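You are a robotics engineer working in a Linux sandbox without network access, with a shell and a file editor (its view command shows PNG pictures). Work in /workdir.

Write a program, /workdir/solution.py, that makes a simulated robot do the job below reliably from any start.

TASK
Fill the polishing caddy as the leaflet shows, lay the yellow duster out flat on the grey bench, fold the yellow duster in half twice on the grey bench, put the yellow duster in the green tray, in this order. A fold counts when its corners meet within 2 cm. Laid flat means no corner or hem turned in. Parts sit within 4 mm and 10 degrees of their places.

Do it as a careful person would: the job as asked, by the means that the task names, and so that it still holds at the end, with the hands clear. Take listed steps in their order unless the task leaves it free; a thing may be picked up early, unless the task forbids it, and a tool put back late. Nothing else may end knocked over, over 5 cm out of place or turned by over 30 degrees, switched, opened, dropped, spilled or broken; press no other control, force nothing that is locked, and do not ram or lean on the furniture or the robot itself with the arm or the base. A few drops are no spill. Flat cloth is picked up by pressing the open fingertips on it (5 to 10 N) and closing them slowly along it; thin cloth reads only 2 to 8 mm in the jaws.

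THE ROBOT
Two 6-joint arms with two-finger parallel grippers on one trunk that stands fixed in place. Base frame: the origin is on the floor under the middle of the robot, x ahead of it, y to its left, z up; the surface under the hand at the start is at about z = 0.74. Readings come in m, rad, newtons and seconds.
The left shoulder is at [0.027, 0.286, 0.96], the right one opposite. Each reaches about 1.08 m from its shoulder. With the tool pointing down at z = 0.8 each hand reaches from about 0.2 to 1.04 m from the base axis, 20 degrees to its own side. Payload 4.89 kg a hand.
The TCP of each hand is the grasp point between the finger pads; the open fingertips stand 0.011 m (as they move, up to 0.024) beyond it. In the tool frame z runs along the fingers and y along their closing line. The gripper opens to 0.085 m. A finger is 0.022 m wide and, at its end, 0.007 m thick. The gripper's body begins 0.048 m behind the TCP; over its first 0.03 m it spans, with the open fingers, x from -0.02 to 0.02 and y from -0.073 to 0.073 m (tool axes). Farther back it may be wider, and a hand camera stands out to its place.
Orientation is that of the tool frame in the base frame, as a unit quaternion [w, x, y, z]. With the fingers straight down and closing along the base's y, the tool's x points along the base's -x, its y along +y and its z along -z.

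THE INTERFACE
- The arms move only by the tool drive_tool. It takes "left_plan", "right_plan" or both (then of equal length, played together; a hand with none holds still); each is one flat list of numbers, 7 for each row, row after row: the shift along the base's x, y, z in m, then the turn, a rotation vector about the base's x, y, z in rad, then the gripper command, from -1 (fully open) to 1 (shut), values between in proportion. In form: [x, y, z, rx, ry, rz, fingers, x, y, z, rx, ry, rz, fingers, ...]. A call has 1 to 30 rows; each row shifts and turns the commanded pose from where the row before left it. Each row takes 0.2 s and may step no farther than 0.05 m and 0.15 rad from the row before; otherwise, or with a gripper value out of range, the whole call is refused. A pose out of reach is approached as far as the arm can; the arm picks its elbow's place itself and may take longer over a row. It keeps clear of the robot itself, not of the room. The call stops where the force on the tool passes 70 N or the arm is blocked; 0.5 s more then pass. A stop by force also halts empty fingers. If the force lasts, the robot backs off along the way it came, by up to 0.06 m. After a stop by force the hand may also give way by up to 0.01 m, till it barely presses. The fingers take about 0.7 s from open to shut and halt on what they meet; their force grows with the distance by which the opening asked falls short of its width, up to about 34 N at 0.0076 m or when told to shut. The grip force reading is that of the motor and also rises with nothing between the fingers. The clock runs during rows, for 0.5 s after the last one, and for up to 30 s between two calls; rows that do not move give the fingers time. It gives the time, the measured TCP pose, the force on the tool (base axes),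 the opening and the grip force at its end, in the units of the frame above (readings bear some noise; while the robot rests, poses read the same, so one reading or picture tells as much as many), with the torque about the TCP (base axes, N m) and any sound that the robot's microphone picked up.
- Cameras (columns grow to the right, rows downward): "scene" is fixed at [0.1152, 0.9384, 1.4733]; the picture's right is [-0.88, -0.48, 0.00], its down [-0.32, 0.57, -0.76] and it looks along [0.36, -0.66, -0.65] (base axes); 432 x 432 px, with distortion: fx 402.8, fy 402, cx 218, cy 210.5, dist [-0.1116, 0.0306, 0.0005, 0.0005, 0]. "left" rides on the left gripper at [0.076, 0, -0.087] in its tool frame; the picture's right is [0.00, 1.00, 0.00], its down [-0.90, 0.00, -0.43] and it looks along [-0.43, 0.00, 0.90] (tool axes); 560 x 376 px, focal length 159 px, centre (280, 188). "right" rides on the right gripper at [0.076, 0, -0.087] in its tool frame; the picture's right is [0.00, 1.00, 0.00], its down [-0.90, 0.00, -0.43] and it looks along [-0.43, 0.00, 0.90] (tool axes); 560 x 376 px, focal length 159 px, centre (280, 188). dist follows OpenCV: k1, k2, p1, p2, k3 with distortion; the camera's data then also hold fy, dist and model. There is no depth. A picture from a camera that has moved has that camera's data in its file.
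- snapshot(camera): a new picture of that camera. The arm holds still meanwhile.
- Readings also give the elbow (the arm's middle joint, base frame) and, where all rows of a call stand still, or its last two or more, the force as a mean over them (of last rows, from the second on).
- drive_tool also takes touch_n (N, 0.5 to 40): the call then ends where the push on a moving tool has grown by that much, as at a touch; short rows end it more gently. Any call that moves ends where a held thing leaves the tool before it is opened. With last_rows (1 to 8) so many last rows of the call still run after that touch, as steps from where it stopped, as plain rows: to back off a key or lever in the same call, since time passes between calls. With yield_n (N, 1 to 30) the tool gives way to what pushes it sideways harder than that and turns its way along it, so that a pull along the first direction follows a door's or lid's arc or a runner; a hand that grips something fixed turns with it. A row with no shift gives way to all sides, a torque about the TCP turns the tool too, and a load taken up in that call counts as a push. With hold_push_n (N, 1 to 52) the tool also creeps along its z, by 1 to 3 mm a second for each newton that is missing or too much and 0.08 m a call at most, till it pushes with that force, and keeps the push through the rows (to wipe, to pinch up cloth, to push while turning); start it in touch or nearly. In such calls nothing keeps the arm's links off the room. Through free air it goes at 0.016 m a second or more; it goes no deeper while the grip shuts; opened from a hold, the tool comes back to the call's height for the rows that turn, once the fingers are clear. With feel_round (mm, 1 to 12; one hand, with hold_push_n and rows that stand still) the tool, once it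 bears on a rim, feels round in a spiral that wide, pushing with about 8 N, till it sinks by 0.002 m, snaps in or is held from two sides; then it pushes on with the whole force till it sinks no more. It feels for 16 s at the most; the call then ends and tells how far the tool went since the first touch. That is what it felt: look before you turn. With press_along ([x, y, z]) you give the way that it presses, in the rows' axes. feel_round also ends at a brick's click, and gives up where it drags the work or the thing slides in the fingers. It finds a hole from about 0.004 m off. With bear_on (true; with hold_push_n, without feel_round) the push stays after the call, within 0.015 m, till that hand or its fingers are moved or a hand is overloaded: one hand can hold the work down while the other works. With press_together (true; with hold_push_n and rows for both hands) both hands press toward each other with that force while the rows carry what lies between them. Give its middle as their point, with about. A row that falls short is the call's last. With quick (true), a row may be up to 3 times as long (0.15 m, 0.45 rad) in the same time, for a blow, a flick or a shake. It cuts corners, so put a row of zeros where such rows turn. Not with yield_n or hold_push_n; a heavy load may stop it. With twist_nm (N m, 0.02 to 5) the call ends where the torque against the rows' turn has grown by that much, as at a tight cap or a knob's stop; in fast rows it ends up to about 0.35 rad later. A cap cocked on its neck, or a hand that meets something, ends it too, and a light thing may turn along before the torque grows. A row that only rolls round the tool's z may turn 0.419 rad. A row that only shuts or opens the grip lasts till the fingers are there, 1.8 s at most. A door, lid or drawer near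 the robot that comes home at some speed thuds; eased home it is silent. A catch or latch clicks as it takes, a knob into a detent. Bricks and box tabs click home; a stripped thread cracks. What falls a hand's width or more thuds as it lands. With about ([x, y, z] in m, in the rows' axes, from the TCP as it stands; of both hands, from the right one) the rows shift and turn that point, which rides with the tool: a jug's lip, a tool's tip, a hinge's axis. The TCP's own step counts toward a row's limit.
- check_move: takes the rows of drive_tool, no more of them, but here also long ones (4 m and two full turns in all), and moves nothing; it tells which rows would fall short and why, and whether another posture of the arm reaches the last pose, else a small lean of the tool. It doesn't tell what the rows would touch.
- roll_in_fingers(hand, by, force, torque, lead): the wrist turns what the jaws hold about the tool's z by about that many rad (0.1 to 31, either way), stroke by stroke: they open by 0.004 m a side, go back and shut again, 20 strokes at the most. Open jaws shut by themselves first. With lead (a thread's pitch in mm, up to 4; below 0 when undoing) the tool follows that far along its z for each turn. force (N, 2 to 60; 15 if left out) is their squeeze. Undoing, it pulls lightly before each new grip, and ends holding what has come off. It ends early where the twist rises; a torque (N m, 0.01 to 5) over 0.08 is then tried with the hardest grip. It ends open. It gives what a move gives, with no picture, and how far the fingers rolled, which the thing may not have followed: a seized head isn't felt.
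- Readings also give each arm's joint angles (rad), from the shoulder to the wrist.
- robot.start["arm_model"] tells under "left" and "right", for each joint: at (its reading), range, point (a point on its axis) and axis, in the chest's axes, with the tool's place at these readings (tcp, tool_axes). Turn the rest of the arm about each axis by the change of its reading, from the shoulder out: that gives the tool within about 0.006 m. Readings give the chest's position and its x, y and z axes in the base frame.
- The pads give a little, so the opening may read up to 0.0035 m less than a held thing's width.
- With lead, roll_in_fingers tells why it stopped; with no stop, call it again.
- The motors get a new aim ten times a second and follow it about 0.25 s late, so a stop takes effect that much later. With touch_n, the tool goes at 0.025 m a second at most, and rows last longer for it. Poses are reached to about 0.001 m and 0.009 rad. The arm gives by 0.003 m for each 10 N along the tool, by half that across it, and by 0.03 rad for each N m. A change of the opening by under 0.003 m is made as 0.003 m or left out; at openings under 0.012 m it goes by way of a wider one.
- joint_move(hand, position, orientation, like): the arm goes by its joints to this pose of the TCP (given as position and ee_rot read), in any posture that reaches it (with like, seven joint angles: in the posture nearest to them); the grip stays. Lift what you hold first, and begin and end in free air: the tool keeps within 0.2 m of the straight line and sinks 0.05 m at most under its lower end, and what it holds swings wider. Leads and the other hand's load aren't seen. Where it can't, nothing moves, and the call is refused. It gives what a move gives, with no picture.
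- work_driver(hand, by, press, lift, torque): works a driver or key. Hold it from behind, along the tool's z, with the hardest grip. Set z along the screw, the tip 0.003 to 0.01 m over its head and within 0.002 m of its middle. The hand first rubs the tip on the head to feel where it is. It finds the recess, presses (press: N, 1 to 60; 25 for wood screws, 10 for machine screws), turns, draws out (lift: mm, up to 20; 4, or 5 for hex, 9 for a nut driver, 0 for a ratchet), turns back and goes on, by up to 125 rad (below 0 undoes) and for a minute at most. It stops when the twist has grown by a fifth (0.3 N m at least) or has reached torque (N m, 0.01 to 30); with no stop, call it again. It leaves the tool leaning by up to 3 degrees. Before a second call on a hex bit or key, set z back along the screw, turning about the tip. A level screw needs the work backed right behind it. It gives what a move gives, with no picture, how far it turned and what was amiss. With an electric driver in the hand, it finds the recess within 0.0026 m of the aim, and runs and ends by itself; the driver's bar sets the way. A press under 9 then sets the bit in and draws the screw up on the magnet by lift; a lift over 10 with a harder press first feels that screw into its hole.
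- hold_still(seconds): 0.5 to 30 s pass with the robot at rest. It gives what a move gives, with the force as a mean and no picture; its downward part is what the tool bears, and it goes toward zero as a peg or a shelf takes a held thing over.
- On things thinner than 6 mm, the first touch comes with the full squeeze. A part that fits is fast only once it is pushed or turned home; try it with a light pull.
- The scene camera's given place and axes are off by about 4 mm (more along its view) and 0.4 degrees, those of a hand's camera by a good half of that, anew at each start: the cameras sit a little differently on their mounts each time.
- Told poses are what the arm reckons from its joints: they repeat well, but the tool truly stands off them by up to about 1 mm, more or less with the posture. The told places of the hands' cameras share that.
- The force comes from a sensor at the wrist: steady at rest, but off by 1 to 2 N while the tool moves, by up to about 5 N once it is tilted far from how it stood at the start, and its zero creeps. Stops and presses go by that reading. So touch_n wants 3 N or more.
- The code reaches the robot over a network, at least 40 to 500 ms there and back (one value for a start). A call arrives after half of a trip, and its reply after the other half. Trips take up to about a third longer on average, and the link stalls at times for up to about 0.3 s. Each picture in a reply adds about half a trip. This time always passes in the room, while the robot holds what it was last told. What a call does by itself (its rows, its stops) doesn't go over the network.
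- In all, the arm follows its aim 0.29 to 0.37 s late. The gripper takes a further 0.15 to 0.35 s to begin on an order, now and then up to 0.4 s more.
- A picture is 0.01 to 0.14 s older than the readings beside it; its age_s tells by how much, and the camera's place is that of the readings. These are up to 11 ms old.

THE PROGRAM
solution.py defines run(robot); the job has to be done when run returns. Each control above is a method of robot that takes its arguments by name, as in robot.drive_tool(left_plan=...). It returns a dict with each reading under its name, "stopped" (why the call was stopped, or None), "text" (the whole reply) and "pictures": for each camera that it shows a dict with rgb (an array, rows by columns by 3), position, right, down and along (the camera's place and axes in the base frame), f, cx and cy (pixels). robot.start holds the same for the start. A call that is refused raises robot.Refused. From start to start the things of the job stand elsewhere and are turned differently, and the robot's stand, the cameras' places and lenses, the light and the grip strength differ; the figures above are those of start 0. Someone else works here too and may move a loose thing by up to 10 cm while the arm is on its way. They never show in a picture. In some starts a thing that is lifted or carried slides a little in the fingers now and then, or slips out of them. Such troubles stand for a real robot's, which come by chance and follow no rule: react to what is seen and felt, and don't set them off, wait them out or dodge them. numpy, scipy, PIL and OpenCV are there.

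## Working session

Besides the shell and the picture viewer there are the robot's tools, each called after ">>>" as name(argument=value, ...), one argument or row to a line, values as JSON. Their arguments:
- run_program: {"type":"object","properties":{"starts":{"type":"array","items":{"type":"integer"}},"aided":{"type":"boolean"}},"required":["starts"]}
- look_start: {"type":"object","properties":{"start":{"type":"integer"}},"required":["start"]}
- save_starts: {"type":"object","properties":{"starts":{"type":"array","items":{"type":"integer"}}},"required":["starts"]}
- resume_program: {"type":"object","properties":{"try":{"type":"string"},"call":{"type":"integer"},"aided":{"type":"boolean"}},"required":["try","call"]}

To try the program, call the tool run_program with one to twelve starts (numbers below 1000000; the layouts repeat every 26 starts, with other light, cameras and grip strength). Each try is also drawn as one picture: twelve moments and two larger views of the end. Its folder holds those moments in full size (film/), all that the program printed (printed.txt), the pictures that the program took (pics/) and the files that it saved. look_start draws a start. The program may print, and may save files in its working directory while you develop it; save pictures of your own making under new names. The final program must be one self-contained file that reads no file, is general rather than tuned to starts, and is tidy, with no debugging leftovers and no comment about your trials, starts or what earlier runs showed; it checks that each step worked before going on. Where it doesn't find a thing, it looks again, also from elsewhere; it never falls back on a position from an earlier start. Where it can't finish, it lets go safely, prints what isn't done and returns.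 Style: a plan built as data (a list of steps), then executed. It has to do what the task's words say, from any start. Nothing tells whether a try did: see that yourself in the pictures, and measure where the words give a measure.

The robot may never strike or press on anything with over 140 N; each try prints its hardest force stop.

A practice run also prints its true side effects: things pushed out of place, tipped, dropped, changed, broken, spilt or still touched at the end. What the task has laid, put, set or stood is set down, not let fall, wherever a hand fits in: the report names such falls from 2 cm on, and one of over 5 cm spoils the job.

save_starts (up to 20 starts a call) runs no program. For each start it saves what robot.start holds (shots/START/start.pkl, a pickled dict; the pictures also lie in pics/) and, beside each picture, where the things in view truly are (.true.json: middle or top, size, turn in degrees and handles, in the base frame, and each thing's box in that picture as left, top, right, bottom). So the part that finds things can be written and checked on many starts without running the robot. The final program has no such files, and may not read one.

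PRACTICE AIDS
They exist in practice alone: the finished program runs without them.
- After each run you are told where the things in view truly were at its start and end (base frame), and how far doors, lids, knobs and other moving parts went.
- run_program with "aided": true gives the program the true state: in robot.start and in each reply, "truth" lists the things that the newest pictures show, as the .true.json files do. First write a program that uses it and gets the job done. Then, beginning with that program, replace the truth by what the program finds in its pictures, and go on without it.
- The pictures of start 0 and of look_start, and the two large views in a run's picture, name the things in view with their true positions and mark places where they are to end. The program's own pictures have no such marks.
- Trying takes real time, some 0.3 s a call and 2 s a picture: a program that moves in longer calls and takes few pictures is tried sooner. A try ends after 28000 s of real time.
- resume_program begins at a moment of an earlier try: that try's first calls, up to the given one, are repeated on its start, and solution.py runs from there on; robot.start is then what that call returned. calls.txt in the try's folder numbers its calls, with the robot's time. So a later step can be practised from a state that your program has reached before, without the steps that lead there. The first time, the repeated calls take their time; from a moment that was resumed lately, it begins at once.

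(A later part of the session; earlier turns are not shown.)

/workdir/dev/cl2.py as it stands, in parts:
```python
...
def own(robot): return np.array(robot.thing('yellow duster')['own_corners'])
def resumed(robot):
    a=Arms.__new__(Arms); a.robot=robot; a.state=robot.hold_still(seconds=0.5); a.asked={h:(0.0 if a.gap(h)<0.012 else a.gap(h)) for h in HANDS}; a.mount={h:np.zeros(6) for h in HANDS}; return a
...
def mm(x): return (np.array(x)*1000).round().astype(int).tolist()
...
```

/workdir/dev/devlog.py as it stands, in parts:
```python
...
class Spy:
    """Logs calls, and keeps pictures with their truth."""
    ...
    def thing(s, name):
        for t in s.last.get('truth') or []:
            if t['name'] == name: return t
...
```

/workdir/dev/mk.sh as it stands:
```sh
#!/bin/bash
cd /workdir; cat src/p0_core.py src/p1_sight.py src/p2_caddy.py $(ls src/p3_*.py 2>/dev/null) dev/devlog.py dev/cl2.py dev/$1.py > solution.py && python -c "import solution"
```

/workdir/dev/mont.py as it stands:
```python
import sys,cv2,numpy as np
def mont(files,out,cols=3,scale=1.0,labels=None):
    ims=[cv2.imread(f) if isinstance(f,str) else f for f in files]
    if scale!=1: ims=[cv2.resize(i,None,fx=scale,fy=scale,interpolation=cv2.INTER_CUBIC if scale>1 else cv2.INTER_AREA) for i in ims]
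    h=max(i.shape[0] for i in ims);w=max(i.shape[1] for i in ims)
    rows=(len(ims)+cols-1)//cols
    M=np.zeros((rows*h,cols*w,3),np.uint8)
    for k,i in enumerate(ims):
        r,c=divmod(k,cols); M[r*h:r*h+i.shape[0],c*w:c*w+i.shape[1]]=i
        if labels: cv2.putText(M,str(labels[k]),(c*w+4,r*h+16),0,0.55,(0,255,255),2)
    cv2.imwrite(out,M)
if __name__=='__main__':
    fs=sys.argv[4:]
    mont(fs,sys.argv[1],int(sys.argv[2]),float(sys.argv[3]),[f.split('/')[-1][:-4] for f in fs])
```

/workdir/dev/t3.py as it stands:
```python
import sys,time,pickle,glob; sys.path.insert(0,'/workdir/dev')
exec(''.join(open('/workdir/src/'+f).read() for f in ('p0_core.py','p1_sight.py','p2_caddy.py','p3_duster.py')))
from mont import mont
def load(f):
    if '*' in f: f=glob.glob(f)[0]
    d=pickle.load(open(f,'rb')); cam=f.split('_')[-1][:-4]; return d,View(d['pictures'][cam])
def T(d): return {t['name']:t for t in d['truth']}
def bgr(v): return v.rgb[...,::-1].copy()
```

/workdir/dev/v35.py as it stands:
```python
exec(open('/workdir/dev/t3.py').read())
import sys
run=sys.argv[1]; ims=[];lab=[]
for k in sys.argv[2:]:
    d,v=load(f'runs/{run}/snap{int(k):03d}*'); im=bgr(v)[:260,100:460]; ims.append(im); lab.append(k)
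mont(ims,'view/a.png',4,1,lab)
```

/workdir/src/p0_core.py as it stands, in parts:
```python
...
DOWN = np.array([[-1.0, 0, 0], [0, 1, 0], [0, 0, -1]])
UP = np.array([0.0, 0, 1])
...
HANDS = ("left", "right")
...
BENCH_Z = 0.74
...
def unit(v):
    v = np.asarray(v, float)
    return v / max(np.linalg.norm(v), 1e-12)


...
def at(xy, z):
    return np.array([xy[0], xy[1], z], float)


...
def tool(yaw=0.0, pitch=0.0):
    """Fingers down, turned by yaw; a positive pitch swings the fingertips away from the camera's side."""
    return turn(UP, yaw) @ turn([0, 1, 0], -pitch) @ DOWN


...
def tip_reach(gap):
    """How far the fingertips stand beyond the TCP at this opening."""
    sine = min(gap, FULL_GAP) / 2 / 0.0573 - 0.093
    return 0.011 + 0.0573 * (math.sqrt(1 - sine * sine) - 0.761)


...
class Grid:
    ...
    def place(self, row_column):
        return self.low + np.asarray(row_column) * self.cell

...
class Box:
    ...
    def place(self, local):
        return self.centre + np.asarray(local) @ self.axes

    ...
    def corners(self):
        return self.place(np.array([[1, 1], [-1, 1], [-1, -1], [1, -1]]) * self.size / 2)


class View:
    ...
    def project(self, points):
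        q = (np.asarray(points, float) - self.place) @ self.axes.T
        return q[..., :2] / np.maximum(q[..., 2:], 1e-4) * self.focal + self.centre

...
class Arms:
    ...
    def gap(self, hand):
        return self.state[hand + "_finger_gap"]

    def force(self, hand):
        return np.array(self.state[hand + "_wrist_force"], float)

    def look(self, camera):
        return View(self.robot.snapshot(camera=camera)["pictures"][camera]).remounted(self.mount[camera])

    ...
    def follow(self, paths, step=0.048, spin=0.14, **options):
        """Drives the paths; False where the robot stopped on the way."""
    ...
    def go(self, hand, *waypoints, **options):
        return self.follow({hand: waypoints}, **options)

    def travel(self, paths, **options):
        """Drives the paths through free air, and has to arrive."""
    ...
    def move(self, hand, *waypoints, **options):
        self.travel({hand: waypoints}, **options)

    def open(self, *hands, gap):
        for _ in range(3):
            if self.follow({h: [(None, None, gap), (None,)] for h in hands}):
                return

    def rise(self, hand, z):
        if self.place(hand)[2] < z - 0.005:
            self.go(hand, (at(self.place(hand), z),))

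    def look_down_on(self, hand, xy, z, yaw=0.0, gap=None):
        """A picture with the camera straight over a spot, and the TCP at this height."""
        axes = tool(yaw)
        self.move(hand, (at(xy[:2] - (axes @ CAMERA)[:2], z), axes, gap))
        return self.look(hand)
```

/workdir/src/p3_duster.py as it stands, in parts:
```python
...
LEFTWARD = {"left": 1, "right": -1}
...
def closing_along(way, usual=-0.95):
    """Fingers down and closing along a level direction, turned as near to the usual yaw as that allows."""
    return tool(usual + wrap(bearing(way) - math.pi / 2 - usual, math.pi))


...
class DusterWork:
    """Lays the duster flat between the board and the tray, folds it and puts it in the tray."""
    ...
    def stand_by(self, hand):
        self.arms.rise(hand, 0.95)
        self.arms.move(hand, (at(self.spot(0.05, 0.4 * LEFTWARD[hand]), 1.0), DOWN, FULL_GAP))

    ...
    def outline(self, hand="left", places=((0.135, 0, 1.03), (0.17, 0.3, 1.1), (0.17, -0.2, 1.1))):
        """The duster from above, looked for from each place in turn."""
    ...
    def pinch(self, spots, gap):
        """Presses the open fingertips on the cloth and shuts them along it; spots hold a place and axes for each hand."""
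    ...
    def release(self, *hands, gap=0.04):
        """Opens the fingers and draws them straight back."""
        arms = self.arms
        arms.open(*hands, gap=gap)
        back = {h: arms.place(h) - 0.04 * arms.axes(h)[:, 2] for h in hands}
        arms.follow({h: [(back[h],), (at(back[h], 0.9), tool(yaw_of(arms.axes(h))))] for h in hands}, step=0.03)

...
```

```bash
cd /workdir && cat > dev/v37.py <<'E'
exec(open('/workdir/dev/t3.py').read())
import sys
ims=[];lab=[]
cols=int(sys.argv[1])
for spec in sys.argv[2:]:
    run,c,ks=spec.split(':')
    for k in ks.split(','):
        d,v=load(f'runs/{run}/snap{int(k):03d}*'); im=bgr(v)
        t=T(d).get('yellow duster'); o=np.array(t['own_corners'][int(c)])
        p=v.project(o); r=v.focal*0.06/np.linalg.norm(o-v.place)
        M=np.array([[150/r,0,150-p[0]*150/r],[0,150/r,150-p[1]*150/r]])
        im=cv2.warpAffine(im,M,(300,300),flags=cv2.INTER_CUBIC); cv2.circle(im,(150,150),3,(0,0,255),1)
        ims.append(im); lab.append(f"{run.split('start')[1]}:{k} z{o[2]}")
mont(ims,'view/a.png',cols,1,lab)
E
python dev/v37.py 5 041_start0:3:68,70,72,79,80,82,83,84,88,89,92,96,99,103,104 041_start11:3:37,39,43,44,45 041_start9:0:86,88,91,94,97; ls runs/041_start0/film | head -20
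```

```text
00_0s.png
01_45s.png
02_89s.png
03_147s.png
04_211s.png
05_293s.png
06_411s.png
07_574s.png
08_753s.png
09_935s.png
10_1100s.png
11_1241s.png
```

View /workdir/view/a.png

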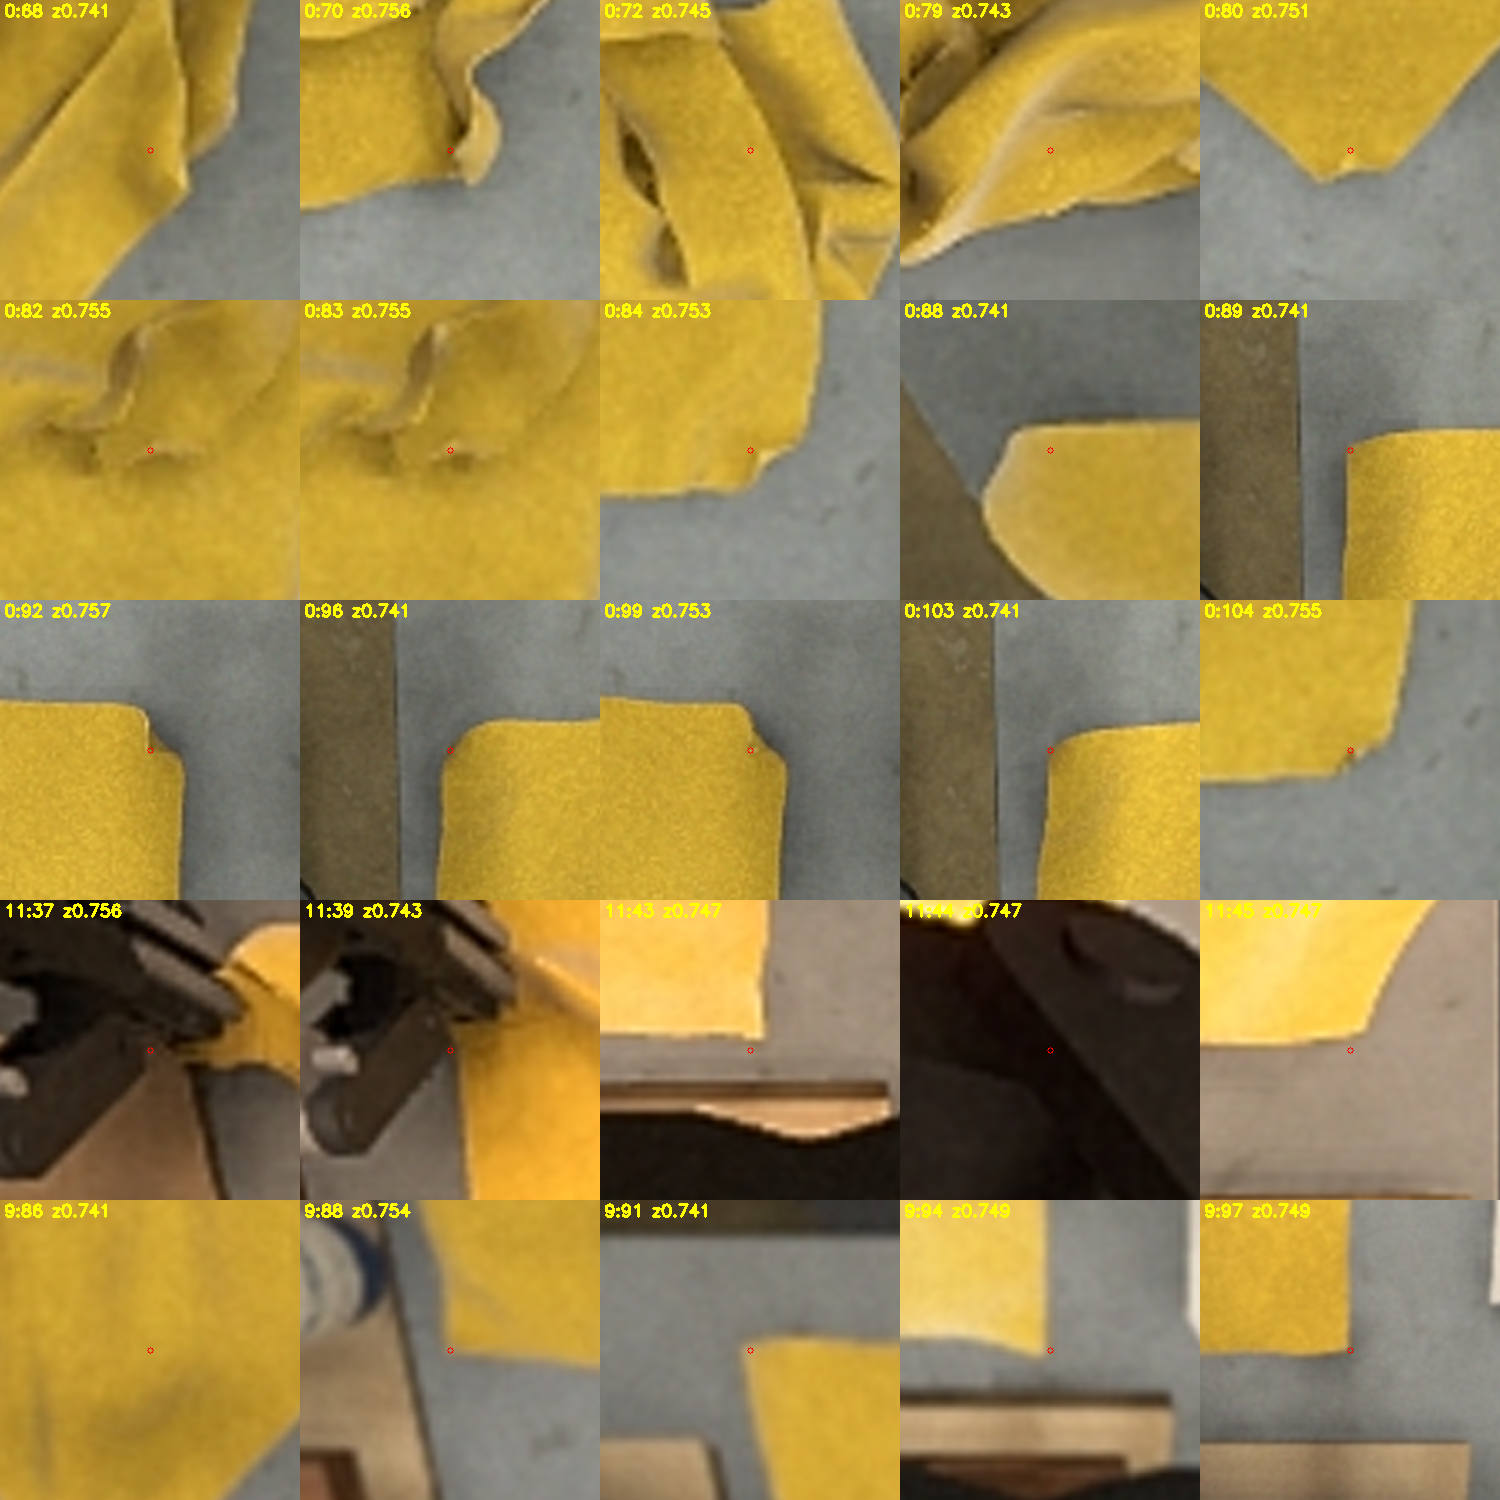

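```bash
cd /workdir && cat > dev/exp20.py <<'E'
def rep(robot,a,d,tag,o0):
    robot.snapshot(camera='left'); o=own(robot); print(tag,'t',round(robot.rd['time']),mm(o-o0),robot.thing('yellow duster')['top_z']); return o
def smooth(a,spots,hold=0):
    # spots: hand -> (corner, outward)
    def pose(h,gap):
        c,w=spots[h]; return (at(c-w*(0.085-gap/2),BENCH_Z+0.002+tip_reach(gap)),closing_along(w,-0.95*LEFTWARD[h]),gap)
    a.travel({h:[(pose(h,0.014)[0]+0.1*UP,*pose(h,0.014)[1:]),(pose(h,0.014)[0]+0.014*UP,)] for h in spots})
    a.follow({h:[(pose(h,0.014)[0]-0.01*UP,)] for h in spots},touch_n=4)
    dz={h:a.place(h)[2]-pose(h,0.014)[0][2] for h in spots}
    a.follow({h:[(None,),(None,)]+[(pose(h,g)[0]+dz[h]*UP,None,g) for g in np.linspace(0.014,0.075,9)]+[(None,)]*(2+hold) for h in spots},hold_push_n=6)
    a.follow({h:[(a.place(h)+0.1*UP,)] for h in spots})
def run(robot):
    robot=Spy(robot); a=resumed(robot); d=DusterWork(a,None); d.origin=np.array([0.445,0.205])
    d.stand_by('right'); d.outline(); o0=own(robot); m=o0.mean(0)[:2]; print(mm(o0))
    def cor(h,far): 
        o=own(robot); k=np.argmax((o0[:,:2]-m)@[far,LEFTWARD[h]]); return k,o0[k,:2],unit(o0[k,:2]-m)
    for far,insets,wait in ((-1,{'left':0.02,'right':0.03},1),(1,{'left':0.016,'right':0.024},15)):
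        sp={h:cor(h,far) for h in HANDS}; print('corners',[sp[h][0] for h in HANDS])
        print('pinch',d.pinch({h:(c-w*insets[h],closing_along(w,-0.95*LEFTWARD[h])) for h,(k,c,w) in sp.items()},0.045),[a.gap(h) for h in HANDS])
        a.state=robot.hold_still(seconds=wait)
        a.follow({h:[(at(a.place(h),0.772),)] for h in HANDS})
        d.release(*HANDS); d.stand_by('right'); d.outline(); rep(robot,a,d,'creased',o0)
        for hold in (0,25):
            box=d.outline().box
            cs={h:max(box.corners(),key=lambda c:(c-m)@[far,LEFTWARD[h]]) for h in HANDS}
            smooth(a,{h:(cs[h],unit(cs[h]-box.centre)) for h in HANDS},hold)
            d.stand_by('right'); d.outline(); rep(robot,a,d,'smoothed',o0)
E
bash dev/mk.sh exp20
```

```text
(no output)
```

>>> resume_program(
  try="014_start1",
  call=77,
  aided=true,
)

```text
start 1: the program ran to its end; ended at 353 s after 82 calls; force stops 0; side effects: none; picture: runs/042_start1/film.png
truly, at the start (base frame, m): green wax tin middle [0.544, -0.029, 0.767], turned 176.0 degrees; steel wool roll middle [0.498, -0.155, 0.773], turned 41.0 degrees; red touch-up pot middle [0.495, -0.223, 0.769], turned 45.0 degrees; cream touch-up pot middle [0.56, -0.245, 0.769], turned 127.0 degrees; blue polish bottle middle [0.61, -0.05, 0.797], turned -90.0 degrees; orange oil bottle middle [0.581, -0.167, 0.795], turned -157.0 degrees; round dusting brush middle [0.61, -0.21, 0.801], turned -90.0 degrees; yellow duster middle [0.641, 0.199, 0.758], its own corners [[0.705, 0.241, 0.741], [0.737, 0.153, 0.741], [0.605, 0.224, 0.758], [0.604, 0.304, 0.741]], 26% lying open; grey bench top [0.845, 0.2, 0.74], turned -90.0 degrees; duster tray top [0.616, 0.511, 0.744], turned -101.0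 degrees; polishing caddy middle [0.74, -0.13, 0.761], turned -90.0 degrees; caddy board middle [0.655, -0.13, 0.751], turned -90.0 degrees; green tray middle [0.616, 0.511, 0.751], turned -101.0 degrees; caddy leaflet middle [0.89, 0.311, 0.873], turned -93.0 degrees
truly, at the end (base frame, m): green wax tin middle [0.544, -0.029, 0.767], turned 176.0 degrees; steel wool roll middle [0.498, -0.155, 0.773], turned 41.0 degrees; red touch-up pot middle [0.495, -0.223, 0.769], turned 45.0 degrees; cream touch-up pot middle [0.56, -0.245, 0.769], turned 127.0 degrees; blue polish bottle middle [0.61, -0.05, 0.797], turned -90.0 degrees; orange oil bottle middle [0.581, -0.167, 0.795], turned -157.0 degrees; round dusting brush middle [0.61, -0.21, 0.801], turned -90.0 degrees; yellow duster middle [0.592, 0.18, 0.741], its own corners [[0.744, 0.346, 0.741], [0.756, 0.028, 0.741], [0.442, 0.017, 0.741], [0.436, 0.32, 0.734]], 100% lying open; grey bench top [0.845, 0.2, 0.74], turned -90.0 degrees; duster tray top [0.616, 0.511, 0.744], turned -101.0 degrees; caddy board middle [0.655, -0.13, 0.751], turned -90.0 degrees; caddy leaflet middle [0.89, 0.311, 0.873], turned -93.0 degrees; polishing caddy middle [0.74, -0.13, 0.761], turned -90.0 degrees; green tray middle [0.616, 0.511, 0.751], turned -101.0 degrees
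[[778, 364, 741], [775, 47, 741], [460, 53, 741], [462, 365, 741]]
corners [np.int64(3), np.int64(2)]
pinch False [0.002, 0.0]
creased t 203 [[-13, 7, 0], [-13, 8, 0], [3, 7, 0], [-1, -4, 0]] 0.752
smoothed t 229 [[-37, 0, 0], [-26, 3, 0], [-23, -15, 0], [-28, -23, -7]] 0.745
smoothed t 260 [[-62, -10, 0], [-45, -8, 0], [-26, -29, -26], [-25, -39, -32]] 0.745
corners [np.int64(0), np.int64(1)]
pinch False [0.0, 0.0]
creased t 305 [[-62, -10, 0], [-45, -8, 0], [-26, -29, -26], [-25, -39, -32]] 0.745
smoothed t 325 [[-47, -13, 0], [-33, -14, 0], [-29, -29, -9], [-27, -37, -22]] 0.745
smoothed t 352 [[-34, -18, 0], [-19, -19, 0], [-18, -36, 0], [-26, -45, -7]] 0.745
```

```bash
cd /workdir && cat > dev/exp20.py <<'E'
def rep(robot,a,d,tag,o0):
    robot.snapshot(camera='left'); o=own(robot); print(tag,'t',round(robot.rd['time']),mm(o-o0),robot.thing('yellow duster')['top_z']); return o
def smooth(a,spots,hold=0):
    def pose(h,gap):
        c,w=spots[h]; return (at(c-w*0.043,BENCH_Z+0.002+tip_reach(gap)),closing_along(w,-0.95*LEFTWARD[h]),gap)
    a.travel({h:[(pose(h,0.014)[0]+0.1*UP,*pose(h,0.014)[1:]),(pose(h,0.014)[0]+0.014*UP,)] for h in spots})
    a.follow({h:[(pose(h,0.014)[0]-0.01*UP,)] for h in spots},touch_n=4)
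    a.follow({h:[(None,),(None,)]+[(None,None,g) for g in np.linspace(0.014,0.068,6)]+[(None,)]*(4+hold) for h in spots},hold_push_n=7)
    a.follow({h:[(a.place(h)+0.1*UP,)] for h in spots})
def run(robot):
    robot=Spy(robot); a=resumed(robot); d=DusterWork(a,None); d.origin=np.array([0.445,0.205])
    d.stand_by('right'); d.outline(); o0=own(robot); m=o0.mean(0)[:2]; print(mm(o0))
    def cor(h,far): 
        o=own(robot); k=np.argmax((o0[:,:2]-m)@[far,LEFTWARD[h]]); return k,o[k,:2],unit(o[k,:2]-m)
    for far,inset,gap in ((-1,0.014,0.018),(1,0.014,0.018),(-1,0.02,0.028),(1,0.02,0.028)):
        sp={h:cor(h,far) for h in HANDS}; print('corners',[int(sp[h][0]) for h in HANDS],inset,gap)
        print('pinch',d.pinch({h:(c-w*inset,closing_along(w,-0.95*LEFTWARD[h])) for h,(k,c,w) in sp.items()},gap),[a.gap(h) for h in HANDS])
        a.state=robot.hold_still(seconds=4)
        a.follow({h:[(at(a.place(h),0.772),)] for h in HANDS})
        d.release(*HANDS); d.stand_by('right'); d.outline(); o=rep(robot,a,d,'creased',o0)
        if o[:,2].max()>0.745 or inset==0.02 and far==1:
          for hold in (0,20):
            box=d.outline().box
            cs={h:max(box.corners(),key=lambda c:(c-m)@[far,LEFTWARD[h]]) for h in HANDS}
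            smooth(a,{h:(cs[h],unit(cs[h]-box.centre)) for h in HANDS},hold)
            d.stand_by('right'); d.outline(); o=rep(robot,a,d,'smoothed',o0)
            if o[:,2].max()<0.745: break
E
bash dev/mk.sh exp20; grep -n "hold_push_n': 6" runs/042_start1/log.txt | head -3 | cut -c1-330; grep "snap08[45]\|snap092" runs/041_start0/log.txt | cut -c1-60
```

```text
23:#23 t=215.7 real=107 drive_tool {'left_plan': 13, 'right_plan': 13, 'hold_push_n': 6} left:p=[0.4866, 0.3405, 0.7544] F=[1.4, -1.8, 6.5] gap=0.0768 gf=3.1 right:p=[0.4836, 0.0931, 0.7549] F=[0.0, 0.7, 5.1] gap=0.0757 gf=1.9
35:#35 t=244.8 real=165 drive_tool {'left_plan': 30, 'right_plan': 30, 'hold_push_n': 6} left:p=[0.4752, 0.326, 0.7547] F=[0.6, -3.4, 5.6] gap=0.0764 gf=3.2 right:p=[0.4788, 0.0766, 0.7545] F=[0.9, 3.2, 6.3] gap=0.0768 gf=3.9
36:#36 t=247.3 real=172 drive_tool {'left_plan': 8, 'right_plan': 8, 'hold_push_n': 6} left:p=[0.4752, 0.3261, 0.7547] F=[1.0, -3.5, 5.6] gap=0.0764 gf=2.5 right:p=[0.4788, 0.0766, 0.7545] F=[0.7, 3.2, 6.0] gap=0.0768 gf=3.9
#383 t= real=3914 snapshot {'camera': 'left'}  snap084 open=
#393 t= real=3948 snapshot {'camera': 'left'}  snap085 open=
#447 t= real=4248 snapshot {'camera': 'left'}  snap092 open=
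```

>>> resume_program(
  try="014_start1",
  call=77,
  aided=true,
)

```text
start 1: the program ran to its end; ended at 325 s after 72 calls; force stops 0; side effects: none; picture: runs/043_start1/film.png
truly, at the start (base frame, m): green wax tin middle [0.544, -0.029, 0.767], turned 176.0 degrees; steel wool roll middle [0.498, -0.155, 0.773], turned 41.0 degrees; red touch-up pot middle [0.495, -0.223, 0.769], turned 45.0 degrees; cream touch-up pot middle [0.56, -0.245, 0.769], turned 127.0 degrees; blue polish bottle middle [0.61, -0.05, 0.797], turned -90.0 degrees; orange oil bottle middle [0.581, -0.167, 0.795], turned -157.0 degrees; round dusting brush middle [0.61, -0.21, 0.801], turned -90.0 degrees; yellow duster middle [0.641, 0.199, 0.758], its own corners [[0.705, 0.241, 0.741], [0.737, 0.153, 0.741], [0.605, 0.224, 0.758], [0.604, 0.304, 0.741]], 26% lying open; grey bench top [0.845, 0.2, 0.74], turned -90.0 degrees; duster tray top [0.616, 0.511, 0.744], turned -101.0 degrees; polishing caddy middle [0.74, -0.13, 0.761], turned -90.0 degrees; caddy board middle [0.655, -0.13, 0.751], turned -90.0 degrees; green tray middle [0.616, 0.511, 0.751], turned -101.0 degrees; caddy leaflet middle [0.89, 0.311, 0.873], turned -93.0 degrees
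truly, at the end (base frame, m): green wax tin middle [0.544, -0.029, 0.767], turned 176.0 degrees; steel wool roll middle [0.498, -0.155, 0.773], turned 41.0 degrees; red touch-up pot middle [0.495, -0.223, 0.769], turned 45.0 degrees; cream touch-up pot middle [0.56, -0.245, 0.769], turned 127.0 degrees; blue polish bottle middle [0.61, -0.05, 0.797], turned -90.0 degrees; orange oil bottle middle [0.581, -0.167, 0.795], turned -157.0 degrees; round dusting brush middle [0.61, -0.21, 0.801], turned -90.0 degrees; yellow duster middle [0.623, 0.209, 0.741], its own corners [[0.788, 0.359, 0.741], [0.769, 0.046, 0.741], [0.465, 0.064, 0.741], [0.479, 0.367, 0.741]], 98% lying open; grey bench top [0.845, 0.2, 0.74], turned -90.0 degrees; duster tray top [0.616, 0.511, 0.744], turned -101.0 degrees; caddy board middle [0.655, -0.13, 0.751], turned -90.0 degrees; caddy leaflet middle [0.89, 0.311, 0.873], turned -93.0 degrees; polishing caddy middle [0.74, -0.13, 0.761], turned -90.0 degrees; green tray middle [0.616, 0.511, 0.751], turned -101.0 degrees
[[778, 364, 741], [775, 47, 741], [460, 53, 741], [462, 365, 741]]
corners [3, 2] 0.014 0.018
pinch False [0.0, 0.0]
creased t 208 [[-4, -3, 0], [-5, -1, 0], [-2, -1, 0], [0, -2, 0]] 0.745
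corners [0, 1] 0.014 0.018
pinch False [0.0, 0.0]
creased t 240 [[-1, -8, 0], [-5, -1, 0], [0, 2, 0], [6, -1, 0]] 0.745
corners [3, 2] 0.02 0.028
pinch False [0.002, 0.0]
creased t 274 [[-8, -6, 0], [-13, 2, 0], [-4, 5, 0], [4, -1, 0]] 0.748
corners [0, 1] 0.02 0.028
pinch False [0.0, 0.002]
creased t 303 [[-2, -12, 0], [-12, 3, 0], [0, 6, 0], [10, -1, 0]] 0.749
smoothed t 324 [[10, -5, 0], [-6, -1, 0], [5, 11, 0], [17, 2, 0]] 0.748
```

```bash
cd /workdir && grep "snapshot" runs/031_start17/log.txt | grep "own=" | sed -e "s/snapshot {'camera': //" | cut -c1-190 | tail -22; grep -n "^   [<>] \(fold\|shake\|lay\|is_flat\)" runs/031_start17/log.txt | head; for r in runs/00[6-9]* runs/01[0-4]*; do grep -H "open=1.0\|open=0.99" $r/log.txt | tail -1 | sed -e "s/snapshot {'camera': //" | cut -c1-220; done
```

```text
#46 t= real=107 'left'}  snap018 open=0.23 top=0.799 own=[[0.668, 0.274, 0.741], [0.73, 0.233, 0.746], [0.525, 0.215, 0.741], [0.516, 0.26, 0.741]]
#53 t= real=190 'right'}  snap019 open=0.15 top=1.219 own=[[0.536, 0.102, 0.976], [0.555, 0.075, 1.182], [0.536, 0.098, 0.95], [0.516, 0.154, 0.852]]
#56 t= real=225 'right'}  snap020 open=0.35 top=0.802 own=[[0.559, 0.177, 0.755], [0.555, 0.354, 0.765], [0.53, 0.162, 0.742], [0.524, 0.119, 0.741]]
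#68 t= real=372 'left'}  snap021 open=0.43 top=0.782 own=[[0.572, 0.225, 0.741], [0.398, 0.382, 0.676], [0.585, 0.222, 0.741], [0.402, 0.048, 0.741]]
#70 t= real=384 'left'}  snap022 open=0.43 top=0.782 own=[[0.572, 0.225, 0.741], [0.398, 0.382, 0.676], [0.585, 0.222, 0.741], [0.402, 0.048, 0.741]]
#82 t= real=534 'left'}  snap023 open=0.87 top=0.766 own=[[0.663, 0.012, 0.741], [0.679, 0.323, 0.741], [0.425, 0.336, 0.742], [0.414, 0.067, 0.741]]
#88 t= real=552 'left'}  snap024 open=0.88 top=0.761 own=[[0.663, 0.012, 0.741], [0.679, 0.323, 0.741], [0.425, 0.336, 0.742], [0.408, 0.061, 0.741]]
#103 t= real=670 'left'}  snap025 open=0.72 top=0.762 own=[[0.38, 0.043, 0.645], [0.378, 0.353, 0.645], [0.61, 0.359, 0.741], [0.599, 0.054, 0.762]]
#113 t= real=717 'left'}  snap026 open=1.0 top=0.762 own=[[0.416, 0.025, 0.746], [0.408, 0.338, 0.741], [0.724, 0.349, 0.741], [0.72, 0.043, 0.762]]
#115 t= real=721 'left'}  snap027 open=1.0 top=0.762 own=[[0.416, 0.025, 0.746], [0.408, 0.338, 0.741], [0.724, 0.349, 0.741], [0.72, 0.043, 0.762]]
#127 t= real=823 'left'}  snap028 open=0.42 top=0.757 own=[[0.528, 0.034, 0.741], [0.528, 0.347, 0.741], [0.564, 0.35, 0.741], [0.568, 0.063, 0.741]]
#129 t= real=827 'left'}  snap029 open=0.42 top=0.757 own=[[0.528, 0.034, 0.741], [0.528, 0.347, 0.741], [0.564, 0.35, 0.741], [0.568, 0.063, 0.741]]
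#139 t= real=935 'left'}  snap030 open=0.22 top=0.788 own=[[0.61, 0.078, 0.741], [0.606, 0.088, 0.741], [0.55, 0.106, 0.747], [0.61, 0.107, 0.766]]
#141 t= real=939 'left'}  snap031 open=0.22 top=0.788 own=[[0.61, 0.078, 0.741], [0.606, 0.088, 0.741], [0.55, 0.106, 0.747], [0.61, 0.107, 0.766]]
#143 t= real=944 'left'}  snap032 open=0.22 top=0.788 own=[[0.61, 0.078, 0.741], [0.606, 0.088, 0.741], [0.55, 0.106, 0.747], [0.61, 0.107, 0.766]]
#151 t= real=967 'left'}  snap033 open=0.22 top=0.788 own=[[0.61, 0.078, 0.741], [0.606, 0.088, 0.741], [0.55, 0.106, 0.747], [0.61, 0.107, 0.766]]
#153 t= real=972 'left'}  snap034 open=0.22 top=0.788 own=[[0.61, 0.078, 0.741], [0.606, 0.088, 0.741], [0.55, 0.106, 0.747], [0.61, 0.107, 0.766]]
#155 t= real=976 'left'}  snap035 open=0.22 top=0.788 own=[[0.61, 0.078, 0.741], [0.606, 0.088, 0.741], [0.55, 0.106, 0.747], [0.61, 0.107, 0.766]]
#157 t= real=979 'left'}  snap036 open=0.22 top=0.788 own=[[0.61, 0.078, 0.741], [0.606, 0.088, 0.741], [0.55, 0.106, 0.747], [0.61, 0.107, 0.766]]
#159 t= real=984 'left'}  snap037 open=0.22 top=0.788 own=[[0.61, 0.078, 0.741], [0.606, 0.088, 0.741], [0.55, 0.106, 0.747], [0.61, 0.107, 0.766]]
#169 t= real=1087 'left'}  snap038 open=0.21 top=0.787 own=[[0.602, 0.387, 0.745], [0.588, 0.417, 0.745], [0.523, 0.398, 0.745], [0.582, 0.428, 0.782]]
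#171 t= real=1090 'left'}  snap039 open=0.21 top=0.787 own=[[0.602, 0.387, 0.745], [0.588, 0.417, 0.745], [0.523, 0.398, 0.745], [0.582, 0.428, 0.782]]
129:   > shake_out
163:   > fold_once
184:   > fold_again
runs/014_start1/log.txt:#23 t= real=113 'left'}  snap007 open=1.0 top=0.744 own=[[0.778, 0.364, 0.741], [0.775, 0.047, 0.741], [0.46, 0.053, 0.741], [0.462, 0.365, 0.741]]
```

```bash
cd /workdir && cat > dev/exp20.py <<'E'
def rep(robot,a,d,tag,o0,k=3):
    c=own(robot)[k]
    a.look_down_on('left',c[:2],0.86,-math.pi/2,0.085); o=own(robot); print(tag,'t',round(robot.rd['time']),'snap',robot.k,mm(o-o0),mm(o[:,2]),robot.thing('yellow duster')['top_z']); return o
def smooth(a,c,w,hold=0,push=7,h='left',end=0.068):
    p=at(c-w*0.043,BENCH_Z+0.002+tip_reach(0.014))
    a.move(h,(p+0.1*UP,closing_along(w,-0.95*LEFTWARD[h]),0.014),(p+0.014*UP,))
    a.go(h,(p-0.01*UP,),touch_n=4)
    a.go(h,*[(None,),(None,)]+[(None,None,g) for g in np.linspace(0.014,end,6)]+[(None,)]*(4+hold),hold_push_n=push)
    robot_.snapshot(camera='left'); print('   pressed',mm(own(robot_)[3]),a.gap(h),a.force(h))
    a.go(h,(a.place(h)+0.1*UP,))
def run(robot):
    global robot_
    robot=robot_=Spy(robot); a=resumed(robot); d=DusterWork(a,None); d.origin=np.array([0.397,0.2])
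    d.stand_by('right'); d.outline(); o0=own(robot); m=o0.mean(0)[:2]; print(mm(o0))
    rep(robot,a,d,'before',o0)
    c=o0[3][:2]
    for off,yaw in (((-0.12,0.0),0.0),((0,0.13),-math.pi/2)):
        a.move('left',(at(c+off,0.80),tool(yaw,0.9))); a.look('left')
    a.rise('left',0.9)
    for hold,push,end in ((0,7,0.068),(40,7,0.068),(40,20,0.068),(0,7,0.085)):
        box=d.outline().box; c=max(box.corners(),key=lambda c:(c-m)@[1,-1])
        smooth(a,c,unit(c-box.centre),hold,push,end=end)
        o=rep(robot,a,d,f'smoothed {hold} {push} {end}',o0)
        if o[3,2]<0.745: break
E
bash dev/mk.sh exp20
```

```text
(no output)
```

>>> resume_program(
  try="031_start17",
  call=115,
  aided=true,
)

```text
start 17: the program ran to its end; ended at 407 s after 53 calls; force stops 0; side effects: duster tray was pushed out of place; picture: runs/044_start17/film.png
truly, at the start (base frame, m): green wax tin middle [0.496, -0.04, 0.767], turned -74.0 degrees; steel wool roll middle [0.558, -0.286, 0.769], turned -97.0 degrees; red touch-up pot middle [0.626, -0.314, 0.756], turned 176.0 degrees; cream touch-up pot middle [0.441, -0.131, 0.769], turned 114.0 degrees; blue polish bottle middle [0.581, -0.047, 0.797], turned 28.0 degrees; orange oil bottle middle [0.502, -0.173, 0.795], turned 118.0 degrees; round dusting brush middle [0.56, -0.21, 0.801], turned -90.0 degrees; yellow duster middle [0.619, 0.231, 0.757], its own corners [[0.668, 0.274, 0.741], [0.73, 0.233, 0.746], [0.525, 0.215, 0.741], [0.516, 0.26, 0.741]], 23% lying open; grey bench top [0.795, 0.2, 0.74], turned -90.0 degrees; duster tray top [0.536, 0.459, 0.744], turned -95.0 degrees; caddy board middle [0.605, -0.13, 0.751], turned -90.0 degrees; polishing caddy middle [0.69, -0.13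, 0.761], turned -90.0 degrees; caddy leaflet middle [0.855, 0.271, 0.873], turned -96.0 degrees; green tray middle [0.536, 0.459, 0.751], turned -95.0 degrees
truly, at the end (base frame, m): green wax tin middle [0.506, -0.043, 0.767], turned -77.0 degrees; steel wool roll middle [0.557, -0.291, 0.769], turned -99.0 degrees; red touch-up pot middle [0.626, -0.314, 0.756], turned 176.0 degrees; cream touch-up pot middle [0.447, -0.132, 0.769], turned 111.0 degrees; blue polish bottle middle [0.59, -0.054, 0.797], turned 25.0 degrees; orange oil bottle middle [0.506, -0.176, 0.795], turned 115.0 degrees; round dusting brush middle [0.562, -0.216, 0.801], turned -93.0 degrees; yellow duster middle [0.61, 0.153, 0.743], its own corners [[0.452, 0.01, 0.745], [0.458, 0.312, 0.741], [0.765, 0.305, 0.741], [0.764, 0.001, 0.756]], 94% lying open; grey bench top [0.795, 0.2, 0.74], turned -90.0 degrees; duster tray top [0.544, 0.546, 0.744], turned -90.0 degrees; polishing caddy middle [0.696, -0.142, 0.761], turned -93.0 degrees; caddy board middle [0.611, -0.138, 0.751], turned -93.0 degrees; caddy leaflet middle [0.857, 0.271, 0.873], turned -96.0 degrees
[[416, 25, 746], [408, 338, 741], [724, 349, 741], [720, 43, 762]]
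before t 285 snap 2 [[0, 0, 0], [0, 0, 0], [0, 0, 0], [0, 0, 0]] [746, 741, 741, 762] 0.762
   pressed [745, 22, 741] 0.0691 [-1.5  0.3  6.9]
smoothed 0 7 0.068 t 318 snap 7 [[10, -10, 0], [11, -9, 0], [9, -10, 0], [19, -16, -5]] [746, 741, 741, 757] 0.757
   pressed [750, 17, 741] 0.0688 [-0.8  0.4  7.4]
smoothed 40 7 0.068 t 351 snap 10 [[16, -13, 0], [17, -14, 0], [16, -17, 0], [25, -23, -7]] [746, 741, 741, 755] 0.755
   pressed [743, 24, 740] 0.088 [-3.6  1.2 19.1]
smoothed 40 20 0.068 t 383 snap 13 [[22, -14, 2], [27, -18, 0], [25, -24, 0], [30, -25, -16]] [748, 741, 741, 746] 0.752
   pressed [765, 1, 746] 0.0864 [-0.8  1.7  6.6]
smoothed 0 7 0.085 t 406 snap 16 [[36, -15, -1], [50, -26, 0], [41, -44, 0], [44, -42, -6]] [745, 741, 741, 756] 0.757
```

```bash
cd /workdir; python dev/v35.py 044_start17 $(ls runs/044_start17/snap* | sed 's/.*snap0*//; s/_.*//' | head -16)
```

```text
(no output)
```

View /workdir/view/a.png

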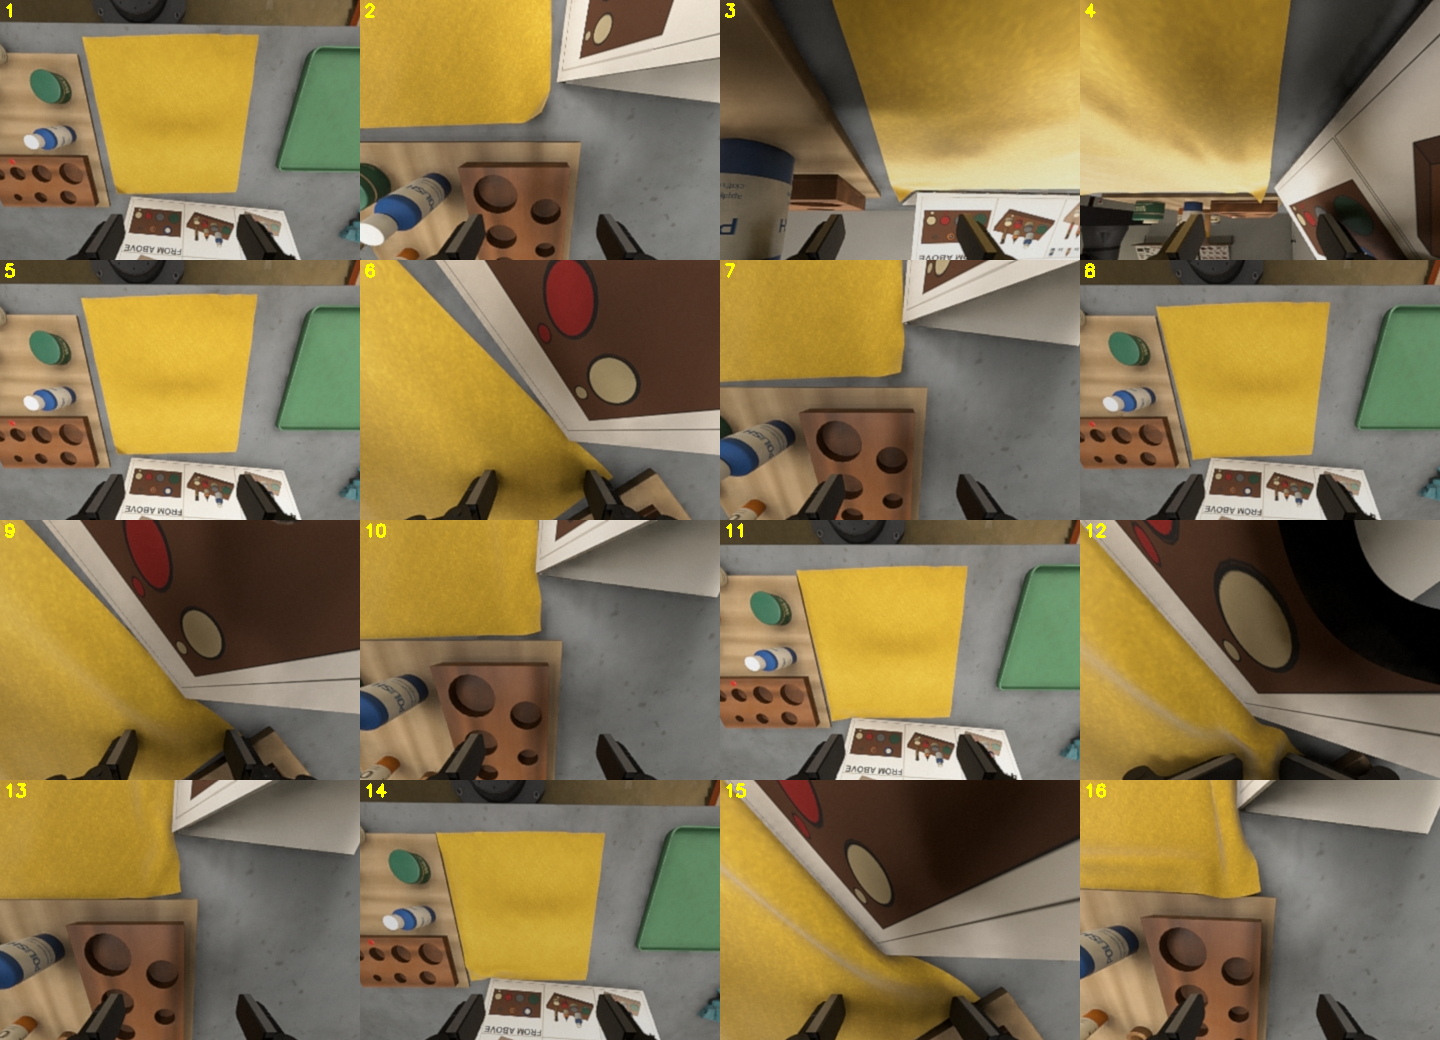

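```bash
cd /workdir && cat > dev/exp20.py <<'E'
def rep(robot,a,d,tag,o0,k=3):
    robot.snapshot(camera='left'); o=own(robot); print(tag,'t',round(robot.rd['time']),'snap',robot.k,mm(o-o0),mm(o[:,2]),robot.thing('yellow duster')['top_z']); return o
def press(a,c,w,insets,push,rows,h='left'):
    z=BENCH_Z+0.006+tip_reach(0)
    a.move(h,(at(c-w*0.05,0.88),DOWN,0.0),(at(c-w*0.05,z),))
    for inset in insets:
        a.go(h,(at(c-w*inset,z),),step=0.015)
        a.go(h,(at(c-w*inset,z-0.01),),touch_n=4)
        a.go(h,*[(None,)]*rows,hold_push_n=push)
        robot_.snapshot(camera='left'); print('   pressed',mm(own(robot_)[:,2]),a.gap(h),a.force(h),mm(a.place(h)))
        a.go(h,(at(a.place(h),z),))
    a.go(h,(at(a.place(h),0.88),))
def run(robot):
    global robot_
    robot=robot_=Spy(robot); a=resumed(robot); d=DusterWork(a,None); d.origin=np.array([0.397,0.2])
    box=d.outline().box; o0=own(robot); m=o0.mean(0)[:2]; print(mm(o0))
    for way,insets,push,rows in (((1,-1),[0.02],20,8),((1,-1),[0.02],20,25),((1,-1),[0.03],20,8),((1,-1),[0.01],20,8),((-1,-1),[0.02],20,8),((-1,-1),[0.02],35,8)):
        c=max(box.corners(),key=lambda c:(c-m)@way)
        press(a,c,unit(c-box.centre),insets,push,rows)
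        o=rep(robot,a,d,f'pressed {way} {insets} {push} {rows}',o0)
    d.outline()
E
bash dev/mk.sh exp20
```

```text
(no output)
```

>>> resume_program(
  try="031_start17",
  call=115,
  aided=true,
)

```text
start 17: the program ran to its end; ended at 365 s after 54 calls; force stops 0; side effects: duster tray was pushed out of place; picture: runs/045_start17/film.png
truly, at the start (base frame, m): green wax tin middle [0.496, -0.04, 0.767], turned -74.0 degrees; steel wool roll middle [0.558, -0.286, 0.769], turned -97.0 degrees; red touch-up pot middle [0.626, -0.314, 0.756], turned 176.0 degrees; cream touch-up pot middle [0.441, -0.131, 0.769], turned 114.0 degrees; blue polish bottle middle [0.581, -0.047, 0.797], turned 28.0 degrees; orange oil bottle middle [0.502, -0.173, 0.795], turned 118.0 degrees; round dusting brush middle [0.56, -0.21, 0.801], turned -90.0 degrees; yellow duster middle [0.619, 0.231, 0.757], its own corners [[0.668, 0.274, 0.741], [0.73, 0.233, 0.746], [0.525, 0.215, 0.741], [0.516, 0.26, 0.741]], 23% lying open; grey bench top [0.795, 0.2, 0.74], turned -90.0 degrees; duster tray top [0.536, 0.459, 0.744], turned -95.0 degrees; caddy board middle [0.605, -0.13, 0.751], turned -90.0 degrees; polishing caddy middle [0.69, -0.13, 0.761], turned -90.0 degrees; caddy leaflet middle [0.855, 0.271, 0.873], turned -96.0 degrees; green tray middle [0.536, 0.459, 0.751], turned -95.0 degrees
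truly, at the end (base frame, m): green wax tin middle [0.496, -0.04, 0.767], turned -74.0 degrees; steel wool roll middle [0.558, -0.286, 0.769], turned -97.0 degrees; red touch-up pot middle [0.626, -0.314, 0.756], turned 176.0 degrees; cream touch-up pot middle [0.441, -0.131, 0.769], turned 114.0 degrees; blue polish bottle middle [0.581, -0.047, 0.797], turned 28.0 degrees; orange oil bottle middle [0.502, -0.173, 0.795], turned 118.0 degrees; round dusting brush middle [0.56, -0.21, 0.801], turned -90.0 degrees; yellow duster middle [0.584, 0.173, 0.741], its own corners [[0.431, 0.012, 0.747], [0.424, 0.326, 0.741], [0.737, 0.335, 0.741], [0.742, 0.022, 0.755]], 100% lying open; grey bench top [0.795, 0.2, 0.74], turned -90.0 degrees; duster tray top [0.544, 0.546, 0.744], turned -90.0 degrees; caddy board middle [0.605, -0.13, 0.751], turned -90.0 degrees; caddy leaflet middle [0.855, 0.271, 0.873], turned -96.0 degrees; polishing caddy middle [0.69, -0.13, 0.761], turned -90.0 degrees
[[416, 25, 746], [408, 338, 741], [724, 349, 741], [720, 43, 762]]
   pressed [746, 741, 741, 741] 0.0 [-5.3  2.4 19.7] [719, 45, 765]
pressed (1, -1) [0.02] 20 8 t 293 snap 3 [[4, -4, 0], [5, -3, 0], [2, -3, 0], [12, -11, -6]] [746, 741, 741, 756] 0.756
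   pressed [746, 741, 741, 741] 0.0 [-3.   1.4 20.7] [720, 45, 764]
pressed (1, -1) [0.02] 20 25 t 309 snap 5 [[14, -13, 0], [16, -12, 0], [13, -13, 0], [15, -16, 2]] [746, 741, 741, 764] 0.764
   pressed [746, 741, 741, 765] 0.0 [-3.   0.9 20. ] [712, 51, 764]
pressed (1, -1) [0.03] 20 8 t 321 snap 7 [[14, -13, 0], [16, -12, 0], [13, -13, 0], [14, -16, 2]] [746, 741, 741, 764] 0.764
   pressed [746, 741, 741, 741] 0.0 [-3.8  0.  19.1] [726, 38, 765]
pressed (1, -1) [0.01] 20 8 t 334 snap 9 [[14, -13, 0], [16, -12, 0], [13, -14, 0], [22, -21, -7]] [746, 741, 741, 755] 0.755
   pressed [747, 741, 741, 755] 0.0 [-3.6  0.2 21.9] [427, 36, 765]
pressed (-1, -1) [0.02] 20 8 t 347 snap 11 [[14, -13, 0], [16, -12, 0], [13, -14, 0], [22, -21, -7]] [746, 741, 741, 755] 0.755
   pressed [748, 741, 741, 755] 0.0 [-8.9  4.3 41.7] [427, 36, 765]
pressed (-1, -1) [0.02] 35 8 t 360 snap 13 [[15, -13, 1], [16, -12, 0], [13, -14, 0], [22, -21, -7]] [747, 741, 741, 755] 0.755
```

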